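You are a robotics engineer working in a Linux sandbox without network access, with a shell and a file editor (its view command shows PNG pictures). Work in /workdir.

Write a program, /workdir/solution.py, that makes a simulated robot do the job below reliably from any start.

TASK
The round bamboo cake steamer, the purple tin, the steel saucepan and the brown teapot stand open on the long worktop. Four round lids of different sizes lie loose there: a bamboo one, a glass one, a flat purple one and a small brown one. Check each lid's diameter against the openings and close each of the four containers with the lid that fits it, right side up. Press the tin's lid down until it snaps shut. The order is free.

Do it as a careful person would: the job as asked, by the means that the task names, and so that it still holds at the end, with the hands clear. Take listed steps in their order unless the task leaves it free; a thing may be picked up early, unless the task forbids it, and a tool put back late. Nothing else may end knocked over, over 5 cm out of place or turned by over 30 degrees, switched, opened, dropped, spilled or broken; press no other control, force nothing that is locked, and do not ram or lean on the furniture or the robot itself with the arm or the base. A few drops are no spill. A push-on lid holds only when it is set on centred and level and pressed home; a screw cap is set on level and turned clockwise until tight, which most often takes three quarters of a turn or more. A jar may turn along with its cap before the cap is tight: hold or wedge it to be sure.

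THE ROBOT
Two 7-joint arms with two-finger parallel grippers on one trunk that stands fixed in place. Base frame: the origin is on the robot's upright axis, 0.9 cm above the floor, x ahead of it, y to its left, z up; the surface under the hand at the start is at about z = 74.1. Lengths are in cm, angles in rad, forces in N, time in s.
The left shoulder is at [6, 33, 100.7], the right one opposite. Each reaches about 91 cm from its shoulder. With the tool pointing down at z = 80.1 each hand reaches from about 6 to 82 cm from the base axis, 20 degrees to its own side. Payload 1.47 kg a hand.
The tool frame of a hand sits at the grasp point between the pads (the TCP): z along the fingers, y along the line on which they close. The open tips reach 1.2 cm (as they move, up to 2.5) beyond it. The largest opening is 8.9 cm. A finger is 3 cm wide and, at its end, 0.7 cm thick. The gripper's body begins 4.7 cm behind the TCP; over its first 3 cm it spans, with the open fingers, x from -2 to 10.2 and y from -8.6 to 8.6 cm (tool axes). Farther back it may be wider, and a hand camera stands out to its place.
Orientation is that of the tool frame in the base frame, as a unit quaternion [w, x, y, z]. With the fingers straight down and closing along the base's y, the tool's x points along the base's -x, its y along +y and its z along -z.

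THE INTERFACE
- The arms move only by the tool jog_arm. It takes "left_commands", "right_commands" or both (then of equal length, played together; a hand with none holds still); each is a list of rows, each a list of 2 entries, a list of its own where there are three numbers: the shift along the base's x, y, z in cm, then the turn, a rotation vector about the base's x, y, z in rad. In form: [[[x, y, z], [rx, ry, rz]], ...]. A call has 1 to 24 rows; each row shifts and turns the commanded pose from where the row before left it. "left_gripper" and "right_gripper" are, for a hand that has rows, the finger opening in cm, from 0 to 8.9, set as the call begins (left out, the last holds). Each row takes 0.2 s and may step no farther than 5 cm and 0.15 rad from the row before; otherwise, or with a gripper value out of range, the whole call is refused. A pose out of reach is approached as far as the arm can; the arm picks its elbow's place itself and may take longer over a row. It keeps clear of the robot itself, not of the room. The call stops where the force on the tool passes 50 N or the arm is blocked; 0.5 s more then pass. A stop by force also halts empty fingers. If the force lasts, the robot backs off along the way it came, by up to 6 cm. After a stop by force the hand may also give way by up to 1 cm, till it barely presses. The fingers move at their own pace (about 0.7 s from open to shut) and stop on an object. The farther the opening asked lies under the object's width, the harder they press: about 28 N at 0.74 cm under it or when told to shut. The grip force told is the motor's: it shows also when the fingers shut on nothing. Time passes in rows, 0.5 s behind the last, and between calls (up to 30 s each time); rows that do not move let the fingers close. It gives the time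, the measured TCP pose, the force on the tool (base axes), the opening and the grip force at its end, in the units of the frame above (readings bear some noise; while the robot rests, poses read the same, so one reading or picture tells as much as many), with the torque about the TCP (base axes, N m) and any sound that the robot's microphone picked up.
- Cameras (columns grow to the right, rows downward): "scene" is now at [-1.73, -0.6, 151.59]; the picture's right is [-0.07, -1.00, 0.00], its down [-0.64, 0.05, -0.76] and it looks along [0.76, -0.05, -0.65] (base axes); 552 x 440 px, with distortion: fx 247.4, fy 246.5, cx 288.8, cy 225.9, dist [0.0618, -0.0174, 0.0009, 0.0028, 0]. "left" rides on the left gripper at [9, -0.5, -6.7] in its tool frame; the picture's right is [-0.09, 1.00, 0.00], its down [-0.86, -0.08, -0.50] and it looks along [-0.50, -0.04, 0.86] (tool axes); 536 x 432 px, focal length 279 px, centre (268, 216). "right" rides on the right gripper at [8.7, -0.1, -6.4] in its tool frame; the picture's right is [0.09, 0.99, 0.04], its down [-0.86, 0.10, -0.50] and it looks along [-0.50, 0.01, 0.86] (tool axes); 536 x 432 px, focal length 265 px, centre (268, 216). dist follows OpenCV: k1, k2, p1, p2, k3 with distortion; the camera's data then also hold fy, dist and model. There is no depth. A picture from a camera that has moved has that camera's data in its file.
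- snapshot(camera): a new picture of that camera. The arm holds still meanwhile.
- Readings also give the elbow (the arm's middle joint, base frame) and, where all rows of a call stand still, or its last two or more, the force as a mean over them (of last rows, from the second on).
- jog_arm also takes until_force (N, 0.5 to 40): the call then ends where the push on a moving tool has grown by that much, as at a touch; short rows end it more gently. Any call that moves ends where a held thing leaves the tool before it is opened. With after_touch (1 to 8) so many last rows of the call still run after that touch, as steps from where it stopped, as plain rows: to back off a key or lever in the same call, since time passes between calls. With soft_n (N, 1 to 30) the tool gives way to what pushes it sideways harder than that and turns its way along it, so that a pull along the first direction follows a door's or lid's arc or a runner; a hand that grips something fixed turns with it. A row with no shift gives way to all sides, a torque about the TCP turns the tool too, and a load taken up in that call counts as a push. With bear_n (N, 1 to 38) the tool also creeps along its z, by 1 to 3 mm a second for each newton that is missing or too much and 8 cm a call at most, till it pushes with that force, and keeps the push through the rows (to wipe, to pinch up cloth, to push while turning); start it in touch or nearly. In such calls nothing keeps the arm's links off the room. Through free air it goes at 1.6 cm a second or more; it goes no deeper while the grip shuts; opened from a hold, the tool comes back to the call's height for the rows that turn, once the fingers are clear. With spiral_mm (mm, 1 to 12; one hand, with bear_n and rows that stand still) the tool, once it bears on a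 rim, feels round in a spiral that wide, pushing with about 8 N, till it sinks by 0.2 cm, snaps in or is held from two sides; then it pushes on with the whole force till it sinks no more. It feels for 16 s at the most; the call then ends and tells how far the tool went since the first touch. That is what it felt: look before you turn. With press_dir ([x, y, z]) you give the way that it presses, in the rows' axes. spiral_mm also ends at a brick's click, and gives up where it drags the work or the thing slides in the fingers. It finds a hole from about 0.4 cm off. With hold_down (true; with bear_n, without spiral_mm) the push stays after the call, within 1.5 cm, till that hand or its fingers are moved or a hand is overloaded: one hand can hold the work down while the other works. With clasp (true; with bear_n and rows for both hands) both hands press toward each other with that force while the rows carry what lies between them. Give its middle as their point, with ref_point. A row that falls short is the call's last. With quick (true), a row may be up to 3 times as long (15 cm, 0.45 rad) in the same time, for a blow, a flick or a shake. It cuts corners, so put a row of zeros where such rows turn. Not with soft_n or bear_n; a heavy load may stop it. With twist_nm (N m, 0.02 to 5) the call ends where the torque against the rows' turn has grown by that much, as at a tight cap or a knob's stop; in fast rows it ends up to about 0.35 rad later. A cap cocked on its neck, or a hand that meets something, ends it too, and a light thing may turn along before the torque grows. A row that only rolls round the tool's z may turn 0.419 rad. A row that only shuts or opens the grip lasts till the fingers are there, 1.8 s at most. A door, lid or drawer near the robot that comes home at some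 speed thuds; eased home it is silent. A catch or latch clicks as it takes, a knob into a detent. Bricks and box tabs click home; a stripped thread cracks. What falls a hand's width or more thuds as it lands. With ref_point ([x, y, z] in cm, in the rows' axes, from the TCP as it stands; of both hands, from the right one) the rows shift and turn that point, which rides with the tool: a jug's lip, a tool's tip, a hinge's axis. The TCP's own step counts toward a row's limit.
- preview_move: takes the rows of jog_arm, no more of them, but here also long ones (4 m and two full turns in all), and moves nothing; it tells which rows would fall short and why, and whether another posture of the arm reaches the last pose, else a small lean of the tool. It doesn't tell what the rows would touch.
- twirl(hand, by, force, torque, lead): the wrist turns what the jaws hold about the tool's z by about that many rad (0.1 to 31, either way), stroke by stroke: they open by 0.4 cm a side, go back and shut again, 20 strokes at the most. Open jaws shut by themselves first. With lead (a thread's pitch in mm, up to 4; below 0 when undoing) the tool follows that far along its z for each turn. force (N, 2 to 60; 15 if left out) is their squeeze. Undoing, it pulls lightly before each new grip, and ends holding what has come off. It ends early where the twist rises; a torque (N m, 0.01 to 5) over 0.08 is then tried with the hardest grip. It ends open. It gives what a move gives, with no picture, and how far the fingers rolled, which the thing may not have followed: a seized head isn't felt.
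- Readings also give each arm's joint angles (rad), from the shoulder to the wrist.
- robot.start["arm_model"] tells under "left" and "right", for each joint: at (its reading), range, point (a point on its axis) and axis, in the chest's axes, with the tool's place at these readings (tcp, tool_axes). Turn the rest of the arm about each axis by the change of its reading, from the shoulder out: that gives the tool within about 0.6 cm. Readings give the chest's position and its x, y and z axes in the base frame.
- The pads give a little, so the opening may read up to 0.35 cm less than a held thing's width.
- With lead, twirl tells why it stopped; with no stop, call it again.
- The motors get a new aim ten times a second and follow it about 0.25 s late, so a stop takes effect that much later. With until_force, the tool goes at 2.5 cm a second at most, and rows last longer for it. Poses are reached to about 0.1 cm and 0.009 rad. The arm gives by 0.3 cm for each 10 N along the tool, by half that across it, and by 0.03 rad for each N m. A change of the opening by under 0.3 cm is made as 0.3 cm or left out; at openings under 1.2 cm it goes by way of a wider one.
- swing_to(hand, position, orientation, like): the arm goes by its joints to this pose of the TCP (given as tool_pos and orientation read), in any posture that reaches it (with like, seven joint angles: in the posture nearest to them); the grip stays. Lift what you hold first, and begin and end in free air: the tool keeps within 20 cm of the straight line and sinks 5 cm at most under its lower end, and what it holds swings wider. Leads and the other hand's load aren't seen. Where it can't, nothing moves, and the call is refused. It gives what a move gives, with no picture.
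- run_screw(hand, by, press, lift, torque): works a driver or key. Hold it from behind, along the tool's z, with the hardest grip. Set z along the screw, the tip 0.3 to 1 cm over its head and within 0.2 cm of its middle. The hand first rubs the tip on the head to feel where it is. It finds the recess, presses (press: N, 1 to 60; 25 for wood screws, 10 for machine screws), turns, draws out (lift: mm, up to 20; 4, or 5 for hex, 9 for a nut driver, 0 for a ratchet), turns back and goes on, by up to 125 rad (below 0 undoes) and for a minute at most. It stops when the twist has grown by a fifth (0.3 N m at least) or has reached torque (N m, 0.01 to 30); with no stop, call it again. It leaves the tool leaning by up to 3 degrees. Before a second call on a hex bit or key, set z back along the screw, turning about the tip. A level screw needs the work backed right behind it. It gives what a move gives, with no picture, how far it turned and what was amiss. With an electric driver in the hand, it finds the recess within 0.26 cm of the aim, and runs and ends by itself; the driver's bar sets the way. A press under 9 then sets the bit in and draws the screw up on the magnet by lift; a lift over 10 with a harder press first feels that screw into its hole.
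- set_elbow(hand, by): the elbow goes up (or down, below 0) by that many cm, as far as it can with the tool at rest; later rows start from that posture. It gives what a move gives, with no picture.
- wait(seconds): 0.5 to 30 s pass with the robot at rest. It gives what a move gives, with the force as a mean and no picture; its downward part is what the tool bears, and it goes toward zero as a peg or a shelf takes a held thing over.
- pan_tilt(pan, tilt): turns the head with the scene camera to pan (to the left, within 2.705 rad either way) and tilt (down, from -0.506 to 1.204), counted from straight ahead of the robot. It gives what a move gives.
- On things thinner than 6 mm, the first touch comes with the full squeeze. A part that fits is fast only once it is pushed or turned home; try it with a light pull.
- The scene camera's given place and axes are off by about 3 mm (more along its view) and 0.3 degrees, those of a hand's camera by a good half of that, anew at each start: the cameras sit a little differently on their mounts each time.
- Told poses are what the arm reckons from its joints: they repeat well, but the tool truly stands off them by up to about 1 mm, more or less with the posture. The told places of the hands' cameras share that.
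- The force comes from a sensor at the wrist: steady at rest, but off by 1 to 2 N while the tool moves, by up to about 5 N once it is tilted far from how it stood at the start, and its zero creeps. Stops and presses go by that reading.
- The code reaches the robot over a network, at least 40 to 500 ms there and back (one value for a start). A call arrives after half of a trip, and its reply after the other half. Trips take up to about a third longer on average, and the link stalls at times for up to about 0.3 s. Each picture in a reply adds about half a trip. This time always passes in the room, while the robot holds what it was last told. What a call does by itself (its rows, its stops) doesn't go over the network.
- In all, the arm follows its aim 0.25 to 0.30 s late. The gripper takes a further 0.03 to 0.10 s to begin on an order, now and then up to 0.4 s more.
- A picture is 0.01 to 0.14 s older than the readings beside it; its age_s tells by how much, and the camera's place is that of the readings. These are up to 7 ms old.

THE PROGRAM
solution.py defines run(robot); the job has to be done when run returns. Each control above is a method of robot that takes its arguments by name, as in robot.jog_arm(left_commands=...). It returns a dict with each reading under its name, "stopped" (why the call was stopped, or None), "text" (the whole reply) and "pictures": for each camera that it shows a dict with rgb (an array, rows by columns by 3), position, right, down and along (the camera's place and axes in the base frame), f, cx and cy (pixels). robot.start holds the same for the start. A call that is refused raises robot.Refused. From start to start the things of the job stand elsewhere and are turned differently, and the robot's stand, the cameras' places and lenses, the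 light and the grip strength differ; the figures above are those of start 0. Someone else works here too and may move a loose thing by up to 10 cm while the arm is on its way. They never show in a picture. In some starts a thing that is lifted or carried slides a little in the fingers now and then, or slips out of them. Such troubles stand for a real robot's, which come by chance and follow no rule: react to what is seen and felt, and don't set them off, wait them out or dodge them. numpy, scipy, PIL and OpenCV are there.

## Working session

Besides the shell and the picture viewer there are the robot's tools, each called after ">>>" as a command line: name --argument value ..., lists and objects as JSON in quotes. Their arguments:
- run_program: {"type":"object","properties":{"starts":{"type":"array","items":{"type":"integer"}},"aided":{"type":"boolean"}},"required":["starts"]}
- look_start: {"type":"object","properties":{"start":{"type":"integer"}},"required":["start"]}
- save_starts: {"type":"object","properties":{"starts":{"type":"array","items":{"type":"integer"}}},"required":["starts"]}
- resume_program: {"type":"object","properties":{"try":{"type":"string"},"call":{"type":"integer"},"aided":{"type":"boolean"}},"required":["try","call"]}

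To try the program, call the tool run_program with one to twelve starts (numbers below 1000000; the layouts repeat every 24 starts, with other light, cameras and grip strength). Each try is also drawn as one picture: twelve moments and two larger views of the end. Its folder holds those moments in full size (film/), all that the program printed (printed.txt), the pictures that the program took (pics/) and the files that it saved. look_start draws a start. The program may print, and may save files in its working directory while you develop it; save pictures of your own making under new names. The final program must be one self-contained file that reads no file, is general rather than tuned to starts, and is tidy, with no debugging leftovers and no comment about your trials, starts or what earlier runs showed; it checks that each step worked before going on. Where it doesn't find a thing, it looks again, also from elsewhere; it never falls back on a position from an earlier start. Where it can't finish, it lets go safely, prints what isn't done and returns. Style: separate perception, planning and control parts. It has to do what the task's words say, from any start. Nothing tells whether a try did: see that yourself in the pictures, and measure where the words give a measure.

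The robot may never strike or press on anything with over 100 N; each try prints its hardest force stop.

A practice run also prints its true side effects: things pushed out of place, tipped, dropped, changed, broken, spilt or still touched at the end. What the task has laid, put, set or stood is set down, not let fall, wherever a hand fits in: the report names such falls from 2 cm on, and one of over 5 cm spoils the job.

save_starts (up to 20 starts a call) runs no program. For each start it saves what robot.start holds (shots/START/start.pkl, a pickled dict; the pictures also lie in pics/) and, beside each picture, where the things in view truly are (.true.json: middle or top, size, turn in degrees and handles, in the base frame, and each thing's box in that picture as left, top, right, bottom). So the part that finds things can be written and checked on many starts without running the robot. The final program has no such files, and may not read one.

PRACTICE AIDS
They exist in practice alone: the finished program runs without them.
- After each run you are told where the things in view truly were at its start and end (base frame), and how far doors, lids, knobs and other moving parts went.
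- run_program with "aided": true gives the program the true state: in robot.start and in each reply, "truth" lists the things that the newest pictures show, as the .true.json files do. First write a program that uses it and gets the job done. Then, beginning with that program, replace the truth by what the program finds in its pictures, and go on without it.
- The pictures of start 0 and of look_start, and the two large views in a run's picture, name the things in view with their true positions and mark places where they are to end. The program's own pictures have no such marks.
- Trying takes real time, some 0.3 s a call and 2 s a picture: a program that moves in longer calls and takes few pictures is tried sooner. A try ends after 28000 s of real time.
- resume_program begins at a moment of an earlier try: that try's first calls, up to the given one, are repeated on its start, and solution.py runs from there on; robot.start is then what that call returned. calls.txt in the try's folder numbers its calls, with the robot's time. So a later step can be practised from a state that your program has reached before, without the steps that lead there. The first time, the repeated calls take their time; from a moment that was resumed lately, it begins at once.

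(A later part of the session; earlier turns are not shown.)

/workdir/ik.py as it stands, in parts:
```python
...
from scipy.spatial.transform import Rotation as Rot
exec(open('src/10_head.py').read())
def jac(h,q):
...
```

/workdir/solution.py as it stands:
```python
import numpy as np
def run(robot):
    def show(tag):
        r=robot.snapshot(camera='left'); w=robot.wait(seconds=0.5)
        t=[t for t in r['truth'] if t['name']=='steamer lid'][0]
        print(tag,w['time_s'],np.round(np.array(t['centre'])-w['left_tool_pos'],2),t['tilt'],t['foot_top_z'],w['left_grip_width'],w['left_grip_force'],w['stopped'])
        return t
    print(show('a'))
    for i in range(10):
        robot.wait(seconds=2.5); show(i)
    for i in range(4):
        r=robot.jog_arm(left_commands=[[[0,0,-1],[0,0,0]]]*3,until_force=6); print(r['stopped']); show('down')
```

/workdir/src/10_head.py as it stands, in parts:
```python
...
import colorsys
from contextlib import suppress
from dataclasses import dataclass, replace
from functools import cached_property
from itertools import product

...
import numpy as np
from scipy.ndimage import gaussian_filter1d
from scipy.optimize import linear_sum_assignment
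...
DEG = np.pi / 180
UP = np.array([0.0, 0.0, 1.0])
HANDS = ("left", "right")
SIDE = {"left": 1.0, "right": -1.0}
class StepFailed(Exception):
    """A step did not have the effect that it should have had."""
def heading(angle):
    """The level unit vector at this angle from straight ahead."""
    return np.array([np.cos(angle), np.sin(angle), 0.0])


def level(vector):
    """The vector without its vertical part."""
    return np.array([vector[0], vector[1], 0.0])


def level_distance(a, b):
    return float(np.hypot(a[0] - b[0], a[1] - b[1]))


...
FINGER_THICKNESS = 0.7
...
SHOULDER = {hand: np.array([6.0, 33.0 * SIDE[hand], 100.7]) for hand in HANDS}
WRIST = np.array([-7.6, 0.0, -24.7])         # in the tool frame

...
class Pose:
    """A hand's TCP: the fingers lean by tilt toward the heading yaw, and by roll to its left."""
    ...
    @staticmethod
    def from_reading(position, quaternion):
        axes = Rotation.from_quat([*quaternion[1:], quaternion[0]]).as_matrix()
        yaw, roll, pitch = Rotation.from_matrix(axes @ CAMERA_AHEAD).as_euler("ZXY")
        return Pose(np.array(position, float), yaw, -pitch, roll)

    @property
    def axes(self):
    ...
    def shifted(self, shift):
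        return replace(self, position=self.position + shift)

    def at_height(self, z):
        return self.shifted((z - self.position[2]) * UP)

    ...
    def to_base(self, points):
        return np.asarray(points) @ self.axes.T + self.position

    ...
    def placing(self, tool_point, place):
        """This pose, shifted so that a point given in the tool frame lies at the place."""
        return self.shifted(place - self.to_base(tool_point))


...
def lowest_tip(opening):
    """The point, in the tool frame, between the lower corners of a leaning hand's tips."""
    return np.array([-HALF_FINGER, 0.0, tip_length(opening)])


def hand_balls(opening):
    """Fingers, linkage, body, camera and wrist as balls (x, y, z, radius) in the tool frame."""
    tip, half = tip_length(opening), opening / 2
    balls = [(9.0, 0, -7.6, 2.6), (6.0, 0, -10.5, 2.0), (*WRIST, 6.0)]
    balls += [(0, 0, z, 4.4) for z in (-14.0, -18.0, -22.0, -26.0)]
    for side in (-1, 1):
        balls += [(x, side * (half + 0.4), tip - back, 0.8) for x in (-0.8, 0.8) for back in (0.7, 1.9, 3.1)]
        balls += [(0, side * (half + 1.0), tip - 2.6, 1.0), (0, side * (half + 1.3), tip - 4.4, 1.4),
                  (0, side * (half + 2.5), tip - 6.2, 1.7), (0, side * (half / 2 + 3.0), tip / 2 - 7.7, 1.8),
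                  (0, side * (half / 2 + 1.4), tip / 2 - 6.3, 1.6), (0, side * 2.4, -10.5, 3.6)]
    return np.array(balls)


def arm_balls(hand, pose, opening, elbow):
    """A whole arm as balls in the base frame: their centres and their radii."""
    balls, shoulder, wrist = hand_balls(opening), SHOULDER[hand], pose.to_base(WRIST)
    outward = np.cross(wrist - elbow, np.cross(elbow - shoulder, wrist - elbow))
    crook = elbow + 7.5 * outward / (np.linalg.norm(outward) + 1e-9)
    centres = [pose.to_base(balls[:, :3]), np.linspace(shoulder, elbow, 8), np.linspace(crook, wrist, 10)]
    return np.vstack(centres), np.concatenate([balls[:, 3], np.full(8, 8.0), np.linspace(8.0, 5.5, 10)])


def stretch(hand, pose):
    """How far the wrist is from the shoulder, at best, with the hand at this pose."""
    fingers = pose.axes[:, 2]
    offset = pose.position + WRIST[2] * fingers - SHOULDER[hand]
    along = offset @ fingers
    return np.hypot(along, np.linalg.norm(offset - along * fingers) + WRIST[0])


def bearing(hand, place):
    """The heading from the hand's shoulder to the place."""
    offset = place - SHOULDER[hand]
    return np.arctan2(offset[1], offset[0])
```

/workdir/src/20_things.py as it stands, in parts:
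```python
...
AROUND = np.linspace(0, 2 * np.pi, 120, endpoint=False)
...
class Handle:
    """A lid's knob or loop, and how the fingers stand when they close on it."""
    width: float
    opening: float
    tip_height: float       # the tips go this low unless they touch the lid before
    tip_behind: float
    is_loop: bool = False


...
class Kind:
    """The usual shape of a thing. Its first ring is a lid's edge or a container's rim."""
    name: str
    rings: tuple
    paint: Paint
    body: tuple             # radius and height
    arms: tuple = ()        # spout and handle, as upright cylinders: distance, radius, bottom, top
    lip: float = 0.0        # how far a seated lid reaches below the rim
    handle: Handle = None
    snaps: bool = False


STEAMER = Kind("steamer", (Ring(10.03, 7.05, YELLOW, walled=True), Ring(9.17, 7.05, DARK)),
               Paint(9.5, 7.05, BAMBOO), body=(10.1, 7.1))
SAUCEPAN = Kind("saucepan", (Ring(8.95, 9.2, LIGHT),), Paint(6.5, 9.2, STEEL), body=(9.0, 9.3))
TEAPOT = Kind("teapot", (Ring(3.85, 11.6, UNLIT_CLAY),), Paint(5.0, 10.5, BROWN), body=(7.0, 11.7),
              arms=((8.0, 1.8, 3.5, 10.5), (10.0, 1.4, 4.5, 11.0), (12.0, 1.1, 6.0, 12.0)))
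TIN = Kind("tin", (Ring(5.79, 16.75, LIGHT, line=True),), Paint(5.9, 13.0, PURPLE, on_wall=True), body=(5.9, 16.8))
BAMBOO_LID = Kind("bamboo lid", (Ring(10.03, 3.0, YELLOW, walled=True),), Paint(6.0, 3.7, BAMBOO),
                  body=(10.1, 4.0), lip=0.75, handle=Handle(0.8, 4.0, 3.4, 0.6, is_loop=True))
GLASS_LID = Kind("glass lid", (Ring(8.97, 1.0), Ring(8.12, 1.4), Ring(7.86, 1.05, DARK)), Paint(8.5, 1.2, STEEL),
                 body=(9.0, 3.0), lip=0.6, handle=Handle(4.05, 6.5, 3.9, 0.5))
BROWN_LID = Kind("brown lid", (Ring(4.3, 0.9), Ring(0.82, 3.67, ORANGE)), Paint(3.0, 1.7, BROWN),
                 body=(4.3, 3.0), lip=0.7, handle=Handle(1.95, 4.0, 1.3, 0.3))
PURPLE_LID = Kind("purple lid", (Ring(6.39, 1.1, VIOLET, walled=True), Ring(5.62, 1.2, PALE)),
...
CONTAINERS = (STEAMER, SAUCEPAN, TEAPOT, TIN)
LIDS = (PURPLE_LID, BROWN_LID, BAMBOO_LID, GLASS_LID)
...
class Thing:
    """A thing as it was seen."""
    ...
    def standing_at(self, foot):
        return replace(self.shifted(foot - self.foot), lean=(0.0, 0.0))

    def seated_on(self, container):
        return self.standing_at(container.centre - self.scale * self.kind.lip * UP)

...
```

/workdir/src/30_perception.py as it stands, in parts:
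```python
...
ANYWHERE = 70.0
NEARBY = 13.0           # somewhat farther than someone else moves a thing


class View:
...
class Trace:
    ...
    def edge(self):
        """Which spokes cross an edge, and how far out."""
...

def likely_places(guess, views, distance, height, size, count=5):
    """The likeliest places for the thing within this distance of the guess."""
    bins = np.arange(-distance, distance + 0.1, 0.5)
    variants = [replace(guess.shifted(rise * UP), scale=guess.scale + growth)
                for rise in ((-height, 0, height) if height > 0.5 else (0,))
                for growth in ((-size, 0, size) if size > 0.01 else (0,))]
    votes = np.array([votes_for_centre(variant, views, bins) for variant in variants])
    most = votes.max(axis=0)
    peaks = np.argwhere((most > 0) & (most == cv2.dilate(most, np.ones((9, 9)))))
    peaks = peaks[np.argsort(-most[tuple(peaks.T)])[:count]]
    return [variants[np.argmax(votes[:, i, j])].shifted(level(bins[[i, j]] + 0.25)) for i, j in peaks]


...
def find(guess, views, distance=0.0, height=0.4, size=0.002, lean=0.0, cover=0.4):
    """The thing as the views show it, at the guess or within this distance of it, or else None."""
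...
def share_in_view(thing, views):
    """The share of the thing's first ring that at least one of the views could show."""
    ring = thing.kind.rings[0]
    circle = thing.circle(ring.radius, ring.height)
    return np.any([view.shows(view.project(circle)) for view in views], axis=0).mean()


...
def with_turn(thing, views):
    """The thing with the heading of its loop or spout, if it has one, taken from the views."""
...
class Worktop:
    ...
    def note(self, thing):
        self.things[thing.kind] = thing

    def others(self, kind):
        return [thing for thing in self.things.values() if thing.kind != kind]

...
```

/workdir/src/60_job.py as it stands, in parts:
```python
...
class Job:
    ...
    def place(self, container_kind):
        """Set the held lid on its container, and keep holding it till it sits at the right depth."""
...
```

```bash
cd /workdir && grep -h 'notice_moves.* d \[' runs/014_*/log.txt | cut -c1-170; cp -r src src_v1 && python - <<'E'
import re
p='src/10_head.py'; s=open(p).read()
s=s.replace('''from contextlib import suppress
''','''from collections import Counter
from contextlib import suppress
''').replace("from itertools import product","from itertools import count, product")
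s=s.replace('''    def from_reading(position, quaternion):
        axes = Rotation.from_quat([*quaternion[1:], quaternion[0]]).as_matrix()
        yaw, roll, pitch''','''    def from_reading(position, quaternion):
        return Pose.from_axes(position, Rotation.from_quat([*quaternion[1:], quaternion[0]]).as_matrix())

    @staticmethod
    def from_axes(position, axes):
        yaw, roll, pitch''')
s=s.replace('''WRIST = np.array([-7.6, 0.0, -24.7])         # in the tool frame''','''WRIST = np.array([-7.6, 0.0, -24.7])         # in the tool frame, with the last joint in its middle''')
s=s.replace('''    """Fingers, linkage, body, camera and wrist as balls (x, y, z, radius) in the tool frame."""''','''    """Fingers, linkage, body and camera as balls (x, y, z, radius) in the tool frame."""''').replace(", (*WRIST, 6.0)]","]")
a=s.index('def arm_balls'); b=s.index('def stretch')
s=s[:a]+'''def joint_axes(model, angles):
    """An arm's joint axes at these angles: a point on each, from the shoulder, and their directions."""
    points, axes = np.array(model["point"], float), np.array(model["axis"], float)
    for i, change in enumerate(np.subtract(angles, model["at"])):
        turn = Rotation.from_rotvec(change * axes[i])
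        points[i:], axes[i:] = turn.apply(points[i:] - points[i]) + points[i], turn.apply(axes[i:])
    return points - points[0], axes


def arm_balls(hand, model, angles):
    """An arm's links as balls in the base frame: their centres and their radii."""
    points, axes = joint_axes(model, angles)
    elbow, wrist = points[3], points[5]
    elbow_out, forearm_back, wrist_out = SIDE[hand] * axes[3:6]
    links = [(points[0], points[2], 8.0),
             (elbow - 2 * elbow_out, elbow + 8 * elbow_out, 8.0),
             (wrist + 36 * forearm_back, wrist + 13 * forearm_back, 5.8),
             (wrist + 13 * forearm_back, wrist + 5 * forearm_back + 7 * wrist_out, 5.0),
             (wrist - 3.5 * wrist_out, wrist + 7 * wrist_out, 6.0)]
    centres = np.vstack([np.linspace(start, end, 7) for start, end, _ in links])
    return SHOULDER[hand] + centres, np.repeat([radius for _, _, radius in links], 7)


'''+s[b:]
open(p,'w').write(s)

p='src/20_things.py'; s=open(p).read()
s=s.replace("Handle(0.8, 4.0, 3.4, 0.6, is_loop=True)","Handle(0.8, 3.5, 3.4, 0.6, is_loop=True)").replace("Handle(4.05, 6.5, 3.9, 0.5)","Handle(4.05, 6.0, 3.3, 1.0)").replace("Handle(1.95, 4.0, 1.3, 0.3)","Handle(1.95, 3.5, 1.3, 0.55)")
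s=s.replace('''    tip_behind: float
''','''    tip_behind: float       # their lower corners stand this far short of the lid's axis
''')
s=s.replace('''    snaps: bool = False

''','''    snaps: bool = False

    @property
    def opening(self):
        """How far the fingers are open as they come to a lid of this kind."""
        return self.handle.opening if self.handle else 0.0

''',1)
open(p,'w').write(s)

p='src/30_perception.py'; s=open(p).read()
s=s.replace('''NEARBY = 13.0           # somewhat farther than someone else moves a thing
''','''NEARBY = 13.0           # somewhat farther than someone else moves a thing
ASKEW = 0.05            # about how far a lid may lean in the fingers or on a rim
''')
s=s.replace("def likely_places(guess, views, distance, height, size, count=5):","def likely_places(guess, views, distance, height, size):").replace("[:count]]","[:5]]")
a=s.index('    def others(self, kind):')
s=s[:a]+'''    def among(self, kinds):
        return [self[kind] for kind in kinds if kind in self.things]

    def others(self, kind):
        return [thing for thing in self.things.values() if thing.kind != kind]

    def beneath(self, kind):
        """The container on or over which this lid is, if any."""
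        lid = self.things.get(kind)
        if kind in LIDS and lid and lid.foot[2] > self.middle[2] + 5.0:
            return next((container for container in self.among(CONTAINERS)
                         if level_distance(container.centre, lid.centre) < container.radius), None)
        return None

    def looseness(self, kind):
        """About how far this thing may lean."""
        return ASKEW if self.beneath(kind) else 0.0

    def uncovered(self):
        """All kinds of things but the containers whose rims lie under a lid."""
        covered = [container.kind for container in map(self.beneath, LIDS) if container]
        return [kind for kind in LIDS + CONTAINERS if kind not in covered]

    def follow(self, thing):
        """Note a thing's new place. A lid that has gone far at its height has gone with its container."""
        container, shift = self.beneath(thing.kind), thing.centre - self[thing.kind].centre
        if container and abs(shift[2]) < 1.5 and np.linalg.norm(shift) > 3.0:
            self.note(container.shifted(level(shift)))
        self.note(thing)

    def note_release(self, lid):
        """Expect a lid that has left the hands on whatever was under it."""
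        self.note(lid)
        container = self.beneath(lid.kind)
        z = lid.seated_on(container).foot[2] if container else self.middle[2]
        self.note(lid.standing_at(level(lid.foot) + z * UP))

    def search(self, views):
        """Look for everything all over the views, and tell which kinds were not found."""
        missing = [kind for kind in LIDS if not self._search_for(kind, views)]
        return missing + [kind for kind in CONTAINERS if kind in self.uncovered() and not self._search_for(kind, views)]

    def _search_for(self, kind, views):
        if kind in self.things:
            thing = next(filter(None, self._searches(self[kind], views)), None)
            if thing:
                self.follow(with_turn(thing, views))
        else:
            guess = Thing(kind, np.zeros(3)).standing_at(self.middle)
            thing = find(guess, views, ANYWHERE, height=0.5 if len(self.things) > 2 else 1.2, size=0.04, cover=0.6)
            if thing:
                self.note(with_turn(thing, views))
                feet = [other.foot[2] for other in self.things.values() if not self.beneath(other.kind)]
                self.middle = level(self.middle) + np.median(feet) * UP
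        return thing is not None

    def _searches(self, known, views):
        """Look for a known thing near its last place, then all over the worktop, and for a lid on the containers."""
        yield find(known, views, NEARBY, lean=self.looseness(known.kind), cover=0.55)
        yield find(known.standing_at(self.middle), views, ANYWHERE, cover=0.55)
        for container in self.among(CONTAINERS) if known.kind in LIDS else ():
            if container.kind in self.uncovered() and not find(container, views, cover=0.55):
                yield find(known.seated_on(container), views, container.radius, height=0.6, lean=ASKEW, cover=0.55)

    def notice_moves(self, views, but):
        """Follow what the views clearly show in a new place, and tell whether there was any such thing."""
        moved = False
        for known in self.among(self.uncovered()):
            if known.kind != but and share_in_view(known, views) > 0.7:
                thing = find(known, views, NEARBY, height=0.1, cover=0.5)
                if thing and thing.support > 0.6 and level_distance(thing.centre, known.centre) > 2.0:
                    self.follow(known.shifted(level(thing.centre - known.centre)))
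                    moved = True
        return moved


'''
open(p,'w').write(s)
E
cat > src/40_planning.py <<'E'
# ------------------------------------------------------------------ planning

LONGEST_STRETCH = 63.6
TRAVEL_HEIGHT = 25.0            # of an empty hand above the worktop, clear of the tin
HEADROOM = 3.0                  # between a carried lid and what it passes over
CAMERA_DOWN = 30 * DEG          # the hand's tilt at which its camera looks straight down
PINCH_TILT = 15 * DEG           # keeps the wrist bent, and so away from its singular posture
CLASP_TILT = 45 * DEG
CLASP_GAP = 1.2                 # between each hand and a flat lid before they close in
PARKED = {hand: Pose(np.array([44.0, 35.0 * SIDE[hand], 112.0]), 0.0, CAMERA_DOWN) for hand in HANDS}
LOOKOUTS = [PARKED] + [{hand: Pose(np.array([x, y * SIDE[hand], z]), 0.0, CAMERA_DOWN) for hand in HANDS}
                       for x, y, z in ((62.0, 18.0, 112.0), (46.0, 16.0, 110.0), (64.0, 34.0, 114.0))]
NUDGES = [np.zeros(3)] + [0.3 * heading(angle * DEG) for angle in (0, 180, 90, 270)]


def match_lids(lids, containers):
    """For each kind of container, the lid whose diameter just covers its opening."""
    overlaps = 2 * np.add.outer([-container.radius for container in containers], [lid.radius for lid in lids])
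    rows, columns = linear_sum_assignment(np.minimum(np.abs(overlaps - 0.6), 3) ** 2)
    return {containers[i].kind: lids[j] for i, j in zip(rows, columns) if -0.9 < overlaps[i, j] < 2.0}


def cylinders(things):
    """The room that the things take up, as upright cylinders (x, y, radius, top)."""
    parts = []
    for thing in things:
        radius, height = thing.kind.body
        shapes = [(0.0, radius, height)] + [(0.0, 2.2, height + 2.7)] * bool(thing.kind.handle)
        shapes += [(end * distance, radius, top) for distance, radius, _, top in thing.kind.arms for end in (-1, 1)]
        for distance, radius, top in thing.scale * np.array(shapes):
            parts.append([*(thing.foot + distance * heading(thing.turn))[:2], radius, thing.foot[2] + top])
    return np.array(parts).reshape(-1, 4)


def gaps(lid, obstacles):
    """The level gap between the lid's edge and each of the cylinders."""
    return np.linalg.norm(obstacles[:, :2] - lid.centre[:2], axis=1) - obstacles[:, 2] - lid.radius


def clearance(pose, opening, obstacles):
    """How near the hand or its wrist comes to any of the cylinders."""
    balls = np.vstack([hand_balls(opening), [(WRIST[0], y, WRIST[2], 6.0) for y in (-6.0, 0.0, 6.0)]])
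    centres = pose.to_base(balls[:, :3])[:, None]
    beside = np.linalg.norm(centres[..., :2] - obstacles[:, :2], axis=2) - obstacles[:, 2]
    above = centres[..., 2] - obstacles[:, 3]
    return np.min(np.hypot(np.maximum(beside, 0), np.maximum(above, 0)) - balls[:, 3:], initial=99.0)


@dataclass(frozen=True)
class Grasp:
    """A way to take a lid: one hand pinches its handle, or two shut hands clasp its edge."""
    hands: tuple
    yaw: float
    tilt: float

    def poses(self, lid, above=0.0):
        foot, handle = lid.foot + above * UP, lid.kind.handle
        if handle:
            behind = handle.tip_behind * (45 * DEG - self.tilt) / (45 * DEG - PINCH_TILT)
            tips = foot + lid.scale * handle.tip_height * UP - behind * heading(self.yaw)
            return {self.hands[0]: Pose(foot, self.yaw, self.tilt).placing(lowest_tip(handle.width), tips)}
        to_left = (lid.radius + CLASP_GAP) * heading(self.yaw + np.pi / 2)
        return {hand: Pose(foot, self.yaw - side * 12 * DEG, self.tilt, -side * 20 * DEG)
                .placing(lowest_tip(0.0) + [0.0, side * FINGER_THICKNESS, 0.0], foot + side * to_left)
                for hand, side in SIDE.items()}

    def turned(self, by):
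        return replace(self, yaw=self.yaw + by)

    def turned_to(self, container):
        """The same hold, turned the way in which the arms reach the container best."""
        return replace(self, yaw=bearing(self.hands[0], container.centre)) if len(self.hands) == 1 else self

    def slack(self, lid, top):
        """How much farther the arms could stretch, from the lid up to this height."""
        return LONGEST_STRETCH - max(stretch(hand, each) for hand, pose in self.poses(lid).items()
                                     for each in (pose, pose.at_height(top)))

    def room(self, lid, obstacles):
        return min(clearance(pose, lid.kind.opening, obstacles) for pose in self.poses(lid).values())


def possible_grasps(lid):
    """Grasps for the lid, each with how awkward it is for the arms."""
    if not lid.kind.handle:
        for turn, lean in product(range(-30, 31, 10), (0, 4, 8, 12)):
            yield Grasp(HANDS, turn * DEG, CLASP_TILT + lean * DEG), (3 * abs(turn) + 4 * lean) * DEG
        return
    for hand, lean in product(HANDS, range(0, 36, 5)):
        ahead = bearing(hand, lid.centre)
        turns = np.arange(-90, 91, 7.5) * DEG
        if lid.kind.handle.is_loop:
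            turns = (lid.turn - ahead) % np.pi - np.array([0, np.pi])
        for turn in turns[np.abs(turns) < 105 * DEG]:
            yield Grasp((hand,), ahead + turn, PINCH_TILT + lean * DEG), abs(turn) + 4 * lean * DEG


def choose_grasp(lid, container, obstacles):
    """The easiest grasp that keeps clear of the other things and also reaches the container."""
    top = container.foot[2] + TRAVEL_HEIGHT
    options = []
    for grasp, awkwardness in possible_grasps(lid):
        slack = min(grasp.slack(lid, top), grasp.turned_to(container).slack(lid.seated_on(container), top))
        room = grasp.room(lid, obstacles)
        way = sum(level_distance(SHOULDER[grasp.hands[0]], thing.centre) for thing in (lid, container))
        if slack > 0 and room > 0:
            options.append((awkwardness + 0.1 * way + 0.4 * max(2.0 - slack, 0) + max(2.5 - room, 0) ** 2, grasp))
    if not options:
        raise StepFailed("no hand has the room and the reach for it")
    return min(options, key=lambda option: option[0])[1]


def way_out(lid, obstacles):
    """The shortest level shift that takes the lid out from under whatever overhangs it."""
    tall = obstacles[obstacles[:, 3] > lid.foot[2] + 6.8]
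    low = obstacles[obstacles[:, 3] > lid.foot[2] + 2.5]

    def gap(shift, parts):
        return np.min(gaps(lid.shifted(shift), parts), initial=99.0)

    def cost(shift):
        crowding = max(1.3 - gap(shift, tall), 0) + max(min(gap(0.0, low), 0.5) - gap(shift, low), 0)
        return 10 * crowding + np.linalg.norm(shift) + 0.7 * max(-shift[0], 0)

    return min((length * heading(angle) for length in np.arange(0, 12.1, 0.5) for angle in AROUND[::4]), key=cost)


def free_place(lid, obstacles):
    """The lid at the nearest place on its level where nothing else stands."""
    places = (lid.shifted(length * heading(angle)) for length in count(0.0, 0.5) for angle in AROUND[::4])
    return next(place for place in places
                if place.centre[0] > lid.centre[0] - 2.0 and np.all(gaps(place, obstacles) > 0.7))


def route(grasp, lid, container, obstacles):
    """Three stations, each a grasp with the lid in it: above its place, at the top of a ramp, over the container.

    The lid climbs no higher than it must, so that it cannot fall far.
    """
    shift, turn = level(container.centre - lid.centre), grasp.turned_to(container).yaw - grasp.yaw
    room = min(grasp.room(lid, obstacles), 2.5)

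    def station(share, rise):
        return grasp.turned(share * turn), lid.shifted(share * shift + rise * UP)

    def is_clear(turned, carried):
        tops = obstacles[gaps(carried, obstacles) < 1.2, 3]
        return np.all(tops + HEADROOM < carried.foot[2] + 0.25) and turned.room(carried, obstacles) >= room

    shares = np.linspace(0, 1, 25)
    rises = maximum_filter1d([next(rise for rise in count(0.0, 0.5) if is_clear(*station(share, rise)))
                              for share in shares], 3)
    steepness = np.max((rises[1:] - rises[0]) / shares[1:])
    ramp = (rises.max() - rises[0]) / steepness if steepness > 0 else 0.0
    return station(0.0, rises[0]), station(ramp, rises.max()), station(1.0, rises.max())


def reaching(hand, tips, least_tilt):
    """The pose with the shut finger tips at this place that leans no more than the arm's reach demands."""
    for tilt in np.arange(least_tilt, 66 * DEG, 3 * DEG):
        pose = Pose(tips, bearing(hand, tips), tilt).placing(lowest_tip(0.0), tips)
        if stretch(hand, pose) < LONGEST_STRETCH - 1.0:
            return pose
    raise StepFailed("it is out of reach")


def nearer_hand(thing):
    return "left" if thing.centre[1] > 0 else "right"


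def inspection_poses(hand, lid):
    """Two poses above a lid from which the hand's camera sees how it leans."""
    ahead = heading(bearing(hand, lid.centre))
    return [reaching(hand, lid.centre + height * UP - back * ahead, CAMERA_DOWN)
            for height, back in ((11.0, 1.0), (14.0, 11.0))]


E
sed -i 's/^from scipy.ndimage import gaussian_filter1d/from scipy.ndimage import gaussian_filter1d, maximum_filter1d/' src/10_head.py
```

```text
  29.9   find brown lid s #8 notice_moves<approach d [11.25 -0.84  0.  ] err [11.32 -1.15  0.11] s 1.004 sup 0.77 cov 0.92 lean 0.0 0.1s
  49.3   find brown lid s #17 notice_moves<pick_up d [-11.03   0.6    0.  ] err [ 0.29 -0.55  0.11] s 1.005 sup 0.72 cov 1.00 lean 0.0 0.1s
 122.8   find brown lid s #43 notice_moves<approach d [11.21 -0.82  0.  ] err [11.29 -1.15  0.12] s 1.005 sup 0.72 cov 0.88 lean 0.0 0.1s
 320.3   find brown lid s #106 notice_moves<approach d [11.24 -0.82  0.  ] err [11.34 -1.17  0.08] s 1.005 sup 0.77 cov 0.89 lean 0.0 0.1s
 355.2   find brown lid s #119 notice_moves<approach d [11.24 -0.78  0.  ] err [11.36 -1.12  0.07] s 1.006 sup 0.74 cov 0.88 lean 0.0 0.1s
 542.6   find brown lid s #182 notice_moves<approach d [11.24 -0.82  0.  ] err [11.32 -1.13  0.11] s 1.006 sup 0.73 cov 0.89 lean 0.0 0.1s
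 737.7   find brown lid s #247 notice_moves<approach d [11.24 -0.78  0.  ] err [11.34 -1.11  0.09] s 1.006 sup 0.72 cov 0.88 lean 0.0 0.1s
 859.8   find tin s #293 notice_moves<approach d [  0.24 -12.53  -0.  ] err [ -0.14 -12.78   0.34] s 1.005 sup 0.77 cov 0.52 lean 0.0 0.0s
 872.0   find tin s #299 notice_moves<approach d [ 0.01 12.55  0.  ] err [-0.13 -0.23  0.34] s 1.005 sup 0.82 cov 0.82 lean 0.0 0.0s
 877.7   find tin s #302 notice_moves<approach d [  0.06 -12.56  -0.  ] err [ -0.07 -12.79   0.34] s 1.005 sup 0.78 cov 0.56 lean 0.0 0.0s
 889.5   find tin s #308 notice_moves<approach d [-0.07 12.56  0.  ] err [-0.13 -0.23  0.34] s 1.005 sup 0.81 cov 0.81 lean 0.0 0.0s
 440.2   find brown lid s #157 notice_moves<pick_up d [-7.73  0.08 -0.  ] err [-7.52  0.02 -0.29] s 1.001 sup 0.46 cov 0.70 lean 0.0 0.1s
 390.6   find tin s #115 notice_moves<approach d [4.85 3.52 0.01] err [-0.05 -0.81  0.31] s 1.003 sup 0.82 cov 0.82 lean 0.0 0.0s
```

```bash
cd /workdir && ls && cat build.sh && wc -l src/* && cat src/10_head.py src/20_things.py
```

```text
base.py
build.sh
ds.py
e1.py
e2.py
e3.py
fk.py
ik.py
lay.py
lg.sh
mont.py
pics
polar.py
pv.py
runs
rz.py
shots
sl.py
solution.py
src
src_v1
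start0
t1.py
t10.py
t11.py
t12.py
t13.py
t14.py
t15.py
t2.py
t3.py
t4.py
t4b.py
t5.py
t6.py
t7.py
t8.py
t9.py
tru.py
v
#!/bin/sh
cd /workdir/src; cat [1-6]0_*.py "$@" > ../solution.py; cd /tmp; python -c "exec(open('/workdir/solution.py').read())" && wc -l /workdir/solution.py
  157 src/10_head.py
  126 src/20_things.py
  419 src/30_perception.py
  177 src/40_planning.py
  238 src/50_control.py
  264 src/60_job.py
  145 src/aided.py
   74 src/debug.py
    9 src/e4.py
 1609 total
"""Close a steamer, a tin, a saucepan and a teapot with the lids that fit them.

Everything is found as circles in the camera pictures. Lids with a handle or knob
are carried by one hand; the flat lid is clasped between both and then pressed home.
Lengths are in cm, angles in rad and forces in N, in the robot's base frame.
"""
import colorsys
from collections import Counter
from contextlib import suppress
from dataclasses import dataclass, replace
from functools import cached_property
from itertools import count, product

import cv2
import numpy as np
from scipy.ndimage import gaussian_filter1d, maximum_filter1d
from scipy.optimize import linear_sum_assignment
from scipy.spatial.transform import Rotation

DEG = np.pi / 180
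UP = np.array([0.0, 0.0, 1.0])
HANDS = ("left", "right")
SIDE = {"left": 1.0, "right": -1.0}


class StepFailed(Exception):
    """A step did not have the effect that it should have had."""


def heading(angle):
    """The level unit vector at this angle from straight ahead."""
    return np.array([np.cos(angle), np.sin(angle), 0.0])


def level(vector):
    """The vector without its vertical part."""
    return np.array([vector[0], vector[1], 0.0])


def level_distance(a, b):
    return float(np.hypot(a[0] - b[0], a[1] - b[1]))


# ------------------------------------------------------------------ the robot's shape

CAMERA_AHEAD = np.diag([1.0, -1.0, -1.0])    # fingers down, hand camera on the far side
HALF_FINGER = 1.5
FINGER_THICKNESS = 0.7
WIDE_OPEN = 8.9
SHOULDER = {hand: np.array([6.0, 33.0 * SIDE[hand], 100.7]) for hand in HANDS}
WRIST = np.array([-7.6, 0.0, -24.7])         # in the tool frame, with the last joint in its middle


@dataclass(frozen=True)
class Pose:
    """A hand's TCP: the fingers lean by tilt toward the heading yaw, and by roll to its left."""
    position: np.ndarray
    yaw: float
    tilt: float
    roll: float = 0.0

    @staticmethod
    def from_reading(position, quaternion):
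        return Pose.from_axes(position, Rotation.from_quat([*quaternion[1:], quaternion[0]]).as_matrix())

    @staticmethod
    def from_axes(position, axes):
        yaw, roll, pitch = Rotation.from_matrix(axes @ CAMERA_AHEAD).as_euler("ZXY")
        return Pose(np.array(position, float), yaw, -pitch, roll)

    @property
    def axes(self):
        return Rotation.from_euler("ZXY", [self.yaw, self.roll, -self.tilt]).as_matrix() @ CAMERA_AHEAD

    def shifted(self, shift):
        return replace(self, position=self.position + shift)

    def at_height(self, z):
        return self.shifted((z - self.position[2]) * UP)

    def toward(self, other, share):
        """The pose that lies this share of the way to the other one."""
        mine = (self.position, self.yaw, self.tilt, self.roll)
        theirs = (other.position, other.yaw, other.tilt, other.roll)
        return Pose(*(a + share * (b - a) for a, b in zip(mine, theirs)))

    def to_base(self, points):
        return np.asarray(points) @ self.axes.T + self.position

    def to_tool(self, points):
        return (np.asarray(points) - self.position) @ self.axes

    def placing(self, tool_point, place):
        """This pose, shifted so that a point given in the tool frame lies at the place."""
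        return self.shifted(place - self.to_base(tool_point))


def tip_length(opening):
    """How far the finger tips reach beyond the TCP: they swing on links 5.5 cm long."""
    return np.sqrt(5.5 ** 2 - (opening / 2 - 0.9) ** 2) - 3.0


def lowest_tip(opening):
    """The point, in the tool frame, between the lower corners of a leaning hand's tips."""
    return np.array([-HALF_FINGER, 0.0, tip_length(opening)])


def hand_balls(opening):
    """Fingers, linkage, body and camera as balls (x, y, z, radius) in the tool frame."""
    tip, half = tip_length(opening), opening / 2
    balls = [(9.0, 0, -7.6, 2.6), (6.0, 0, -10.5, 2.0)]
    balls += [(0, 0, z, 4.4) for z in (-14.0, -18.0, -22.0, -26.0)]
    for side in (-1, 1):
        balls += [(x, side * (half + 0.4), tip - back, 0.8) for x in (-0.8, 0.8) for back in (0.7, 1.9, 3.1)]
        balls += [(0, side * (half + 1.0), tip - 2.6, 1.0), (0, side * (half + 1.3), tip - 4.4, 1.4),
                  (0, side * (half + 2.5), tip - 6.2, 1.7), (0, side * (half / 2 + 3.0), tip / 2 - 7.7, 1.8),
                  (0, side * (half / 2 + 1.4), tip / 2 - 6.3, 1.6), (0, side * 2.4, -10.5, 3.6)]
    return np.array(balls)


def joint_axes(model, angles):
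    """An arm's joint axes at these angles: a point on each, from the shoulder, and their directions."""
    points, axes = np.array(model["point"], float), np.array(model["axis"], float)
    for i, change in enumerate(np.subtract(angles, model["at"])):
        turn = Rotation.from_rotvec(change * axes[i])
        points[i:], axes[i:] = turn.apply(points[i:] - points[i]) + points[i], turn.apply(axes[i:])
    return points - points[0], axes


def arm_balls(hand, model, angles):
    """An arm's links as balls in the base frame: their centres and their radii."""
    points, axes = joint_axes(model, angles)
    elbow, wrist = points[3], points[5]
    elbow_out, forearm_back, wrist_out = SIDE[hand] * axes[3:6]
    links = [(points[0], points[2], 8.0),
             (elbow - 2 * elbow_out, elbow + 8 * elbow_out, 8.0),
             (wrist + 36 * forearm_back, wrist + 13 * forearm_back, 5.8),
             (wrist + 13 * forearm_back, wrist + 5 * forearm_back + 7 * wrist_out, 5.0),
             (wrist - 3.5 * wrist_out, wrist + 7 * wrist_out, 6.0)]
    centres = np.vstack([np.linspace(start, end, 7) for start, end, _ in links])
    return SHOULDER[hand] + centres, np.repeat([radius for _, _, radius in links], 7)


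def stretch(hand, pose):
    """How far the wrist is from the shoulder, at best, with the hand at this pose."""
    fingers = pose.axes[:, 2]
    offset = pose.position + WRIST[2] * fingers - SHOULDER[hand]
    along = offset @ fingers
    return np.hypot(along, np.linalg.norm(offset - along * fingers) + WRIST[0])


def bearing(hand, place):
    """The heading from the hand's shoulder to the place."""
    offset = place - SHOULDER[hand]
    return np.arctan2(offset[1], offset[0])


# ------------------------------------------------------------------ the things

AROUND = np.linspace(0, 2 * np.pi, 120, endpoint=False)

# Tints: weights of red, green and blue.
LIGHT = (0.33, 0.34, 0.33)
DARK = (-0.33, -0.34, -0.33)
YELLOW = (0.9, 0.4, -1.0)
ORANGE = (1.1, 0.0, -0.45)
UNLIT_CLAY = (-1.0, -0.3, 0.3)
PALE = (0.0, 1.0, 0.0)
VIOLET = (0.4, -1.3, 1.2)

# Colours: the ranges of hue (degrees) and of saturation.
BAMBOO = ((12, 80), (0.15, 1.0))
BROWN = ((0, 50), (0.2, 1.0))
PURPLE = ((215, 360), (0.1, 1.0))
STEEL = ((0, 360), (0.0, 0.32))


@dataclass(frozen=True)
class Ring:
    """A circle round a thing's axis that shows in pictures."""
    radius: float
    height: float
    tint: tuple = None      # ends at the ring on the way outward; without one, any change of colour counts
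    line: bool = False      # the tint shows as a thin line instead
    walled: bool = False    # a wall of the same colour lies under it, so that only its far side shows


@dataclass(frozen=True)
class Paint:
    """A circle round a thing's axis on which it has its typical colour."""
    radius: float
    height: float
    colour: tuple
    on_wall: bool = False


@dataclass(frozen=True)
class Handle:
    """A lid's knob or loop, and how the fingers stand when they close on it."""
    width: float
    opening: float
    tip_height: float       # the tips go this low unless they touch the lid before
    tip_behind: float       # their lower corners stand this far short of the lid's axis
    is_loop: bool = False


@dataclass(frozen=True)
class Kind:
    """The usual shape of a thing. Its first ring is a lid's edge or a container's rim."""
    name: str
    rings: tuple
    paint: Paint
    body: tuple             # radius and height
    arms: tuple = ()        # spout and handle, as upright cylinders: distance, radius, bottom, top
    lip: float = 0.0        # how far a seated lid reaches below the rim
    handle: Handle = None
    snaps: bool = False

    @property
    def opening(self):
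        """How far the fingers are open as they come to a lid of this kind."""
        return self.handle.opening if self.handle else 0.0


STEAMER = Kind("steamer", (Ring(10.03, 7.05, YELLOW, walled=True), Ring(9.17, 7.05, DARK)),
               Paint(9.5, 7.05, BAMBOO), body=(10.1, 7.1))
SAUCEPAN = Kind("saucepan", (Ring(8.95, 9.2, LIGHT),), Paint(6.5, 9.2, STEEL), body=(9.0, 9.3))
TEAPOT = Kind("teapot", (Ring(3.85, 11.6, UNLIT_CLAY),), Paint(5.0, 10.5, BROWN), body=(7.0, 11.7),
              arms=((8.0, 1.8, 3.5, 10.5), (10.0, 1.4, 4.5, 11.0), (12.0, 1.1, 6.0, 12.0)))
TIN = Kind("tin", (Ring(5.79, 16.75, LIGHT, line=True),), Paint(5.9, 13.0, PURPLE, on_wall=True), body=(5.9, 16.8))
BAMBOO_LID = Kind("bamboo lid", (Ring(10.03, 3.0, YELLOW, walled=True),), Paint(6.0, 3.7, BAMBOO),
                  body=(10.1, 4.0), lip=0.75, handle=Handle(0.8, 3.5, 3.4, 0.6, is_loop=True))
GLASS_LID = Kind("glass lid", (Ring(8.97, 1.0), Ring(8.12, 1.4), Ring(7.86, 1.05, DARK)), Paint(8.5, 1.2, STEEL),
                 body=(9.0, 3.0), lip=0.6, handle=Handle(4.05, 6.0, 3.3, 1.0))
BROWN_LID = Kind("brown lid", (Ring(4.3, 0.9), Ring(0.82, 3.67, ORANGE)), Paint(3.0, 1.7, BROWN),
                 body=(4.3, 3.0), lip=0.7, handle=Handle(1.95, 3.5, 1.3, 0.55))
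PURPLE_LID = Kind("purple lid", (Ring(6.39, 1.1, VIOLET, walled=True), Ring(5.62, 1.2, PALE)),
                  Paint(6.0, 1.2, PURPLE), body=(6.4, 1.2), lip=0.75, snaps=True)
CONTAINERS = (STEAMER, SAUCEPAN, TEAPOT, TIN)
LIDS = (PURPLE_LID, BROWN_LID, BAMBOO_LID, GLASS_LID)


@dataclass(frozen=True)
class Thing:
    """A thing as it was seen."""
    kind: Kind
    centre: np.ndarray      # of its first ring
    scale: float = 1.0      # its size against the usual one
    lean: tuple = (0.0, 0.0)
    turn: float = 0.0       # the heading of its loop, or of its spout and handle
    support: float = 0.0    # the share of its rings, where in view, that showed as edges
    cover: float = 0.0      # the share of the way round on which they did

    @property
    def radius(self):
        return self.scale * self.kind.rings[0].radius

    @property
    def foot(self):
        return self.centre - self.scale * self.kind.rings[0].height * UP

    def shifted(self, shift):
        return replace(self, centre=self.centre + shift)

    def standing_at(self, foot):
        return replace(self.shifted(foot - self.foot), lean=(0.0, 0.0))

    def seated_on(self, container):
        return self.standing_at(container.centre - self.scale * self.kind.lip * UP)

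    def circle(self, radius, height):
        """Points of a circle round its axis; radius and height are those at the usual size."""
        around = radius * np.column_stack([np.cos(AROUND), np.sin(AROUND)])
        rise = height - self.kind.rings[0].height
        lean = np.asarray(self.lean)
        return self.centre + self.scale * np.column_stack([around + rise * lean, rise - around @ lean])

    def hull(self, margin):
        """Points round its body, from the foot up to the first ring."""
        radius = self.kind.body[0] + margin
        return np.vstack([self.circle(radius, height) for height in (self.kind.lip / 2, self.kind.rings[0].height)])
```

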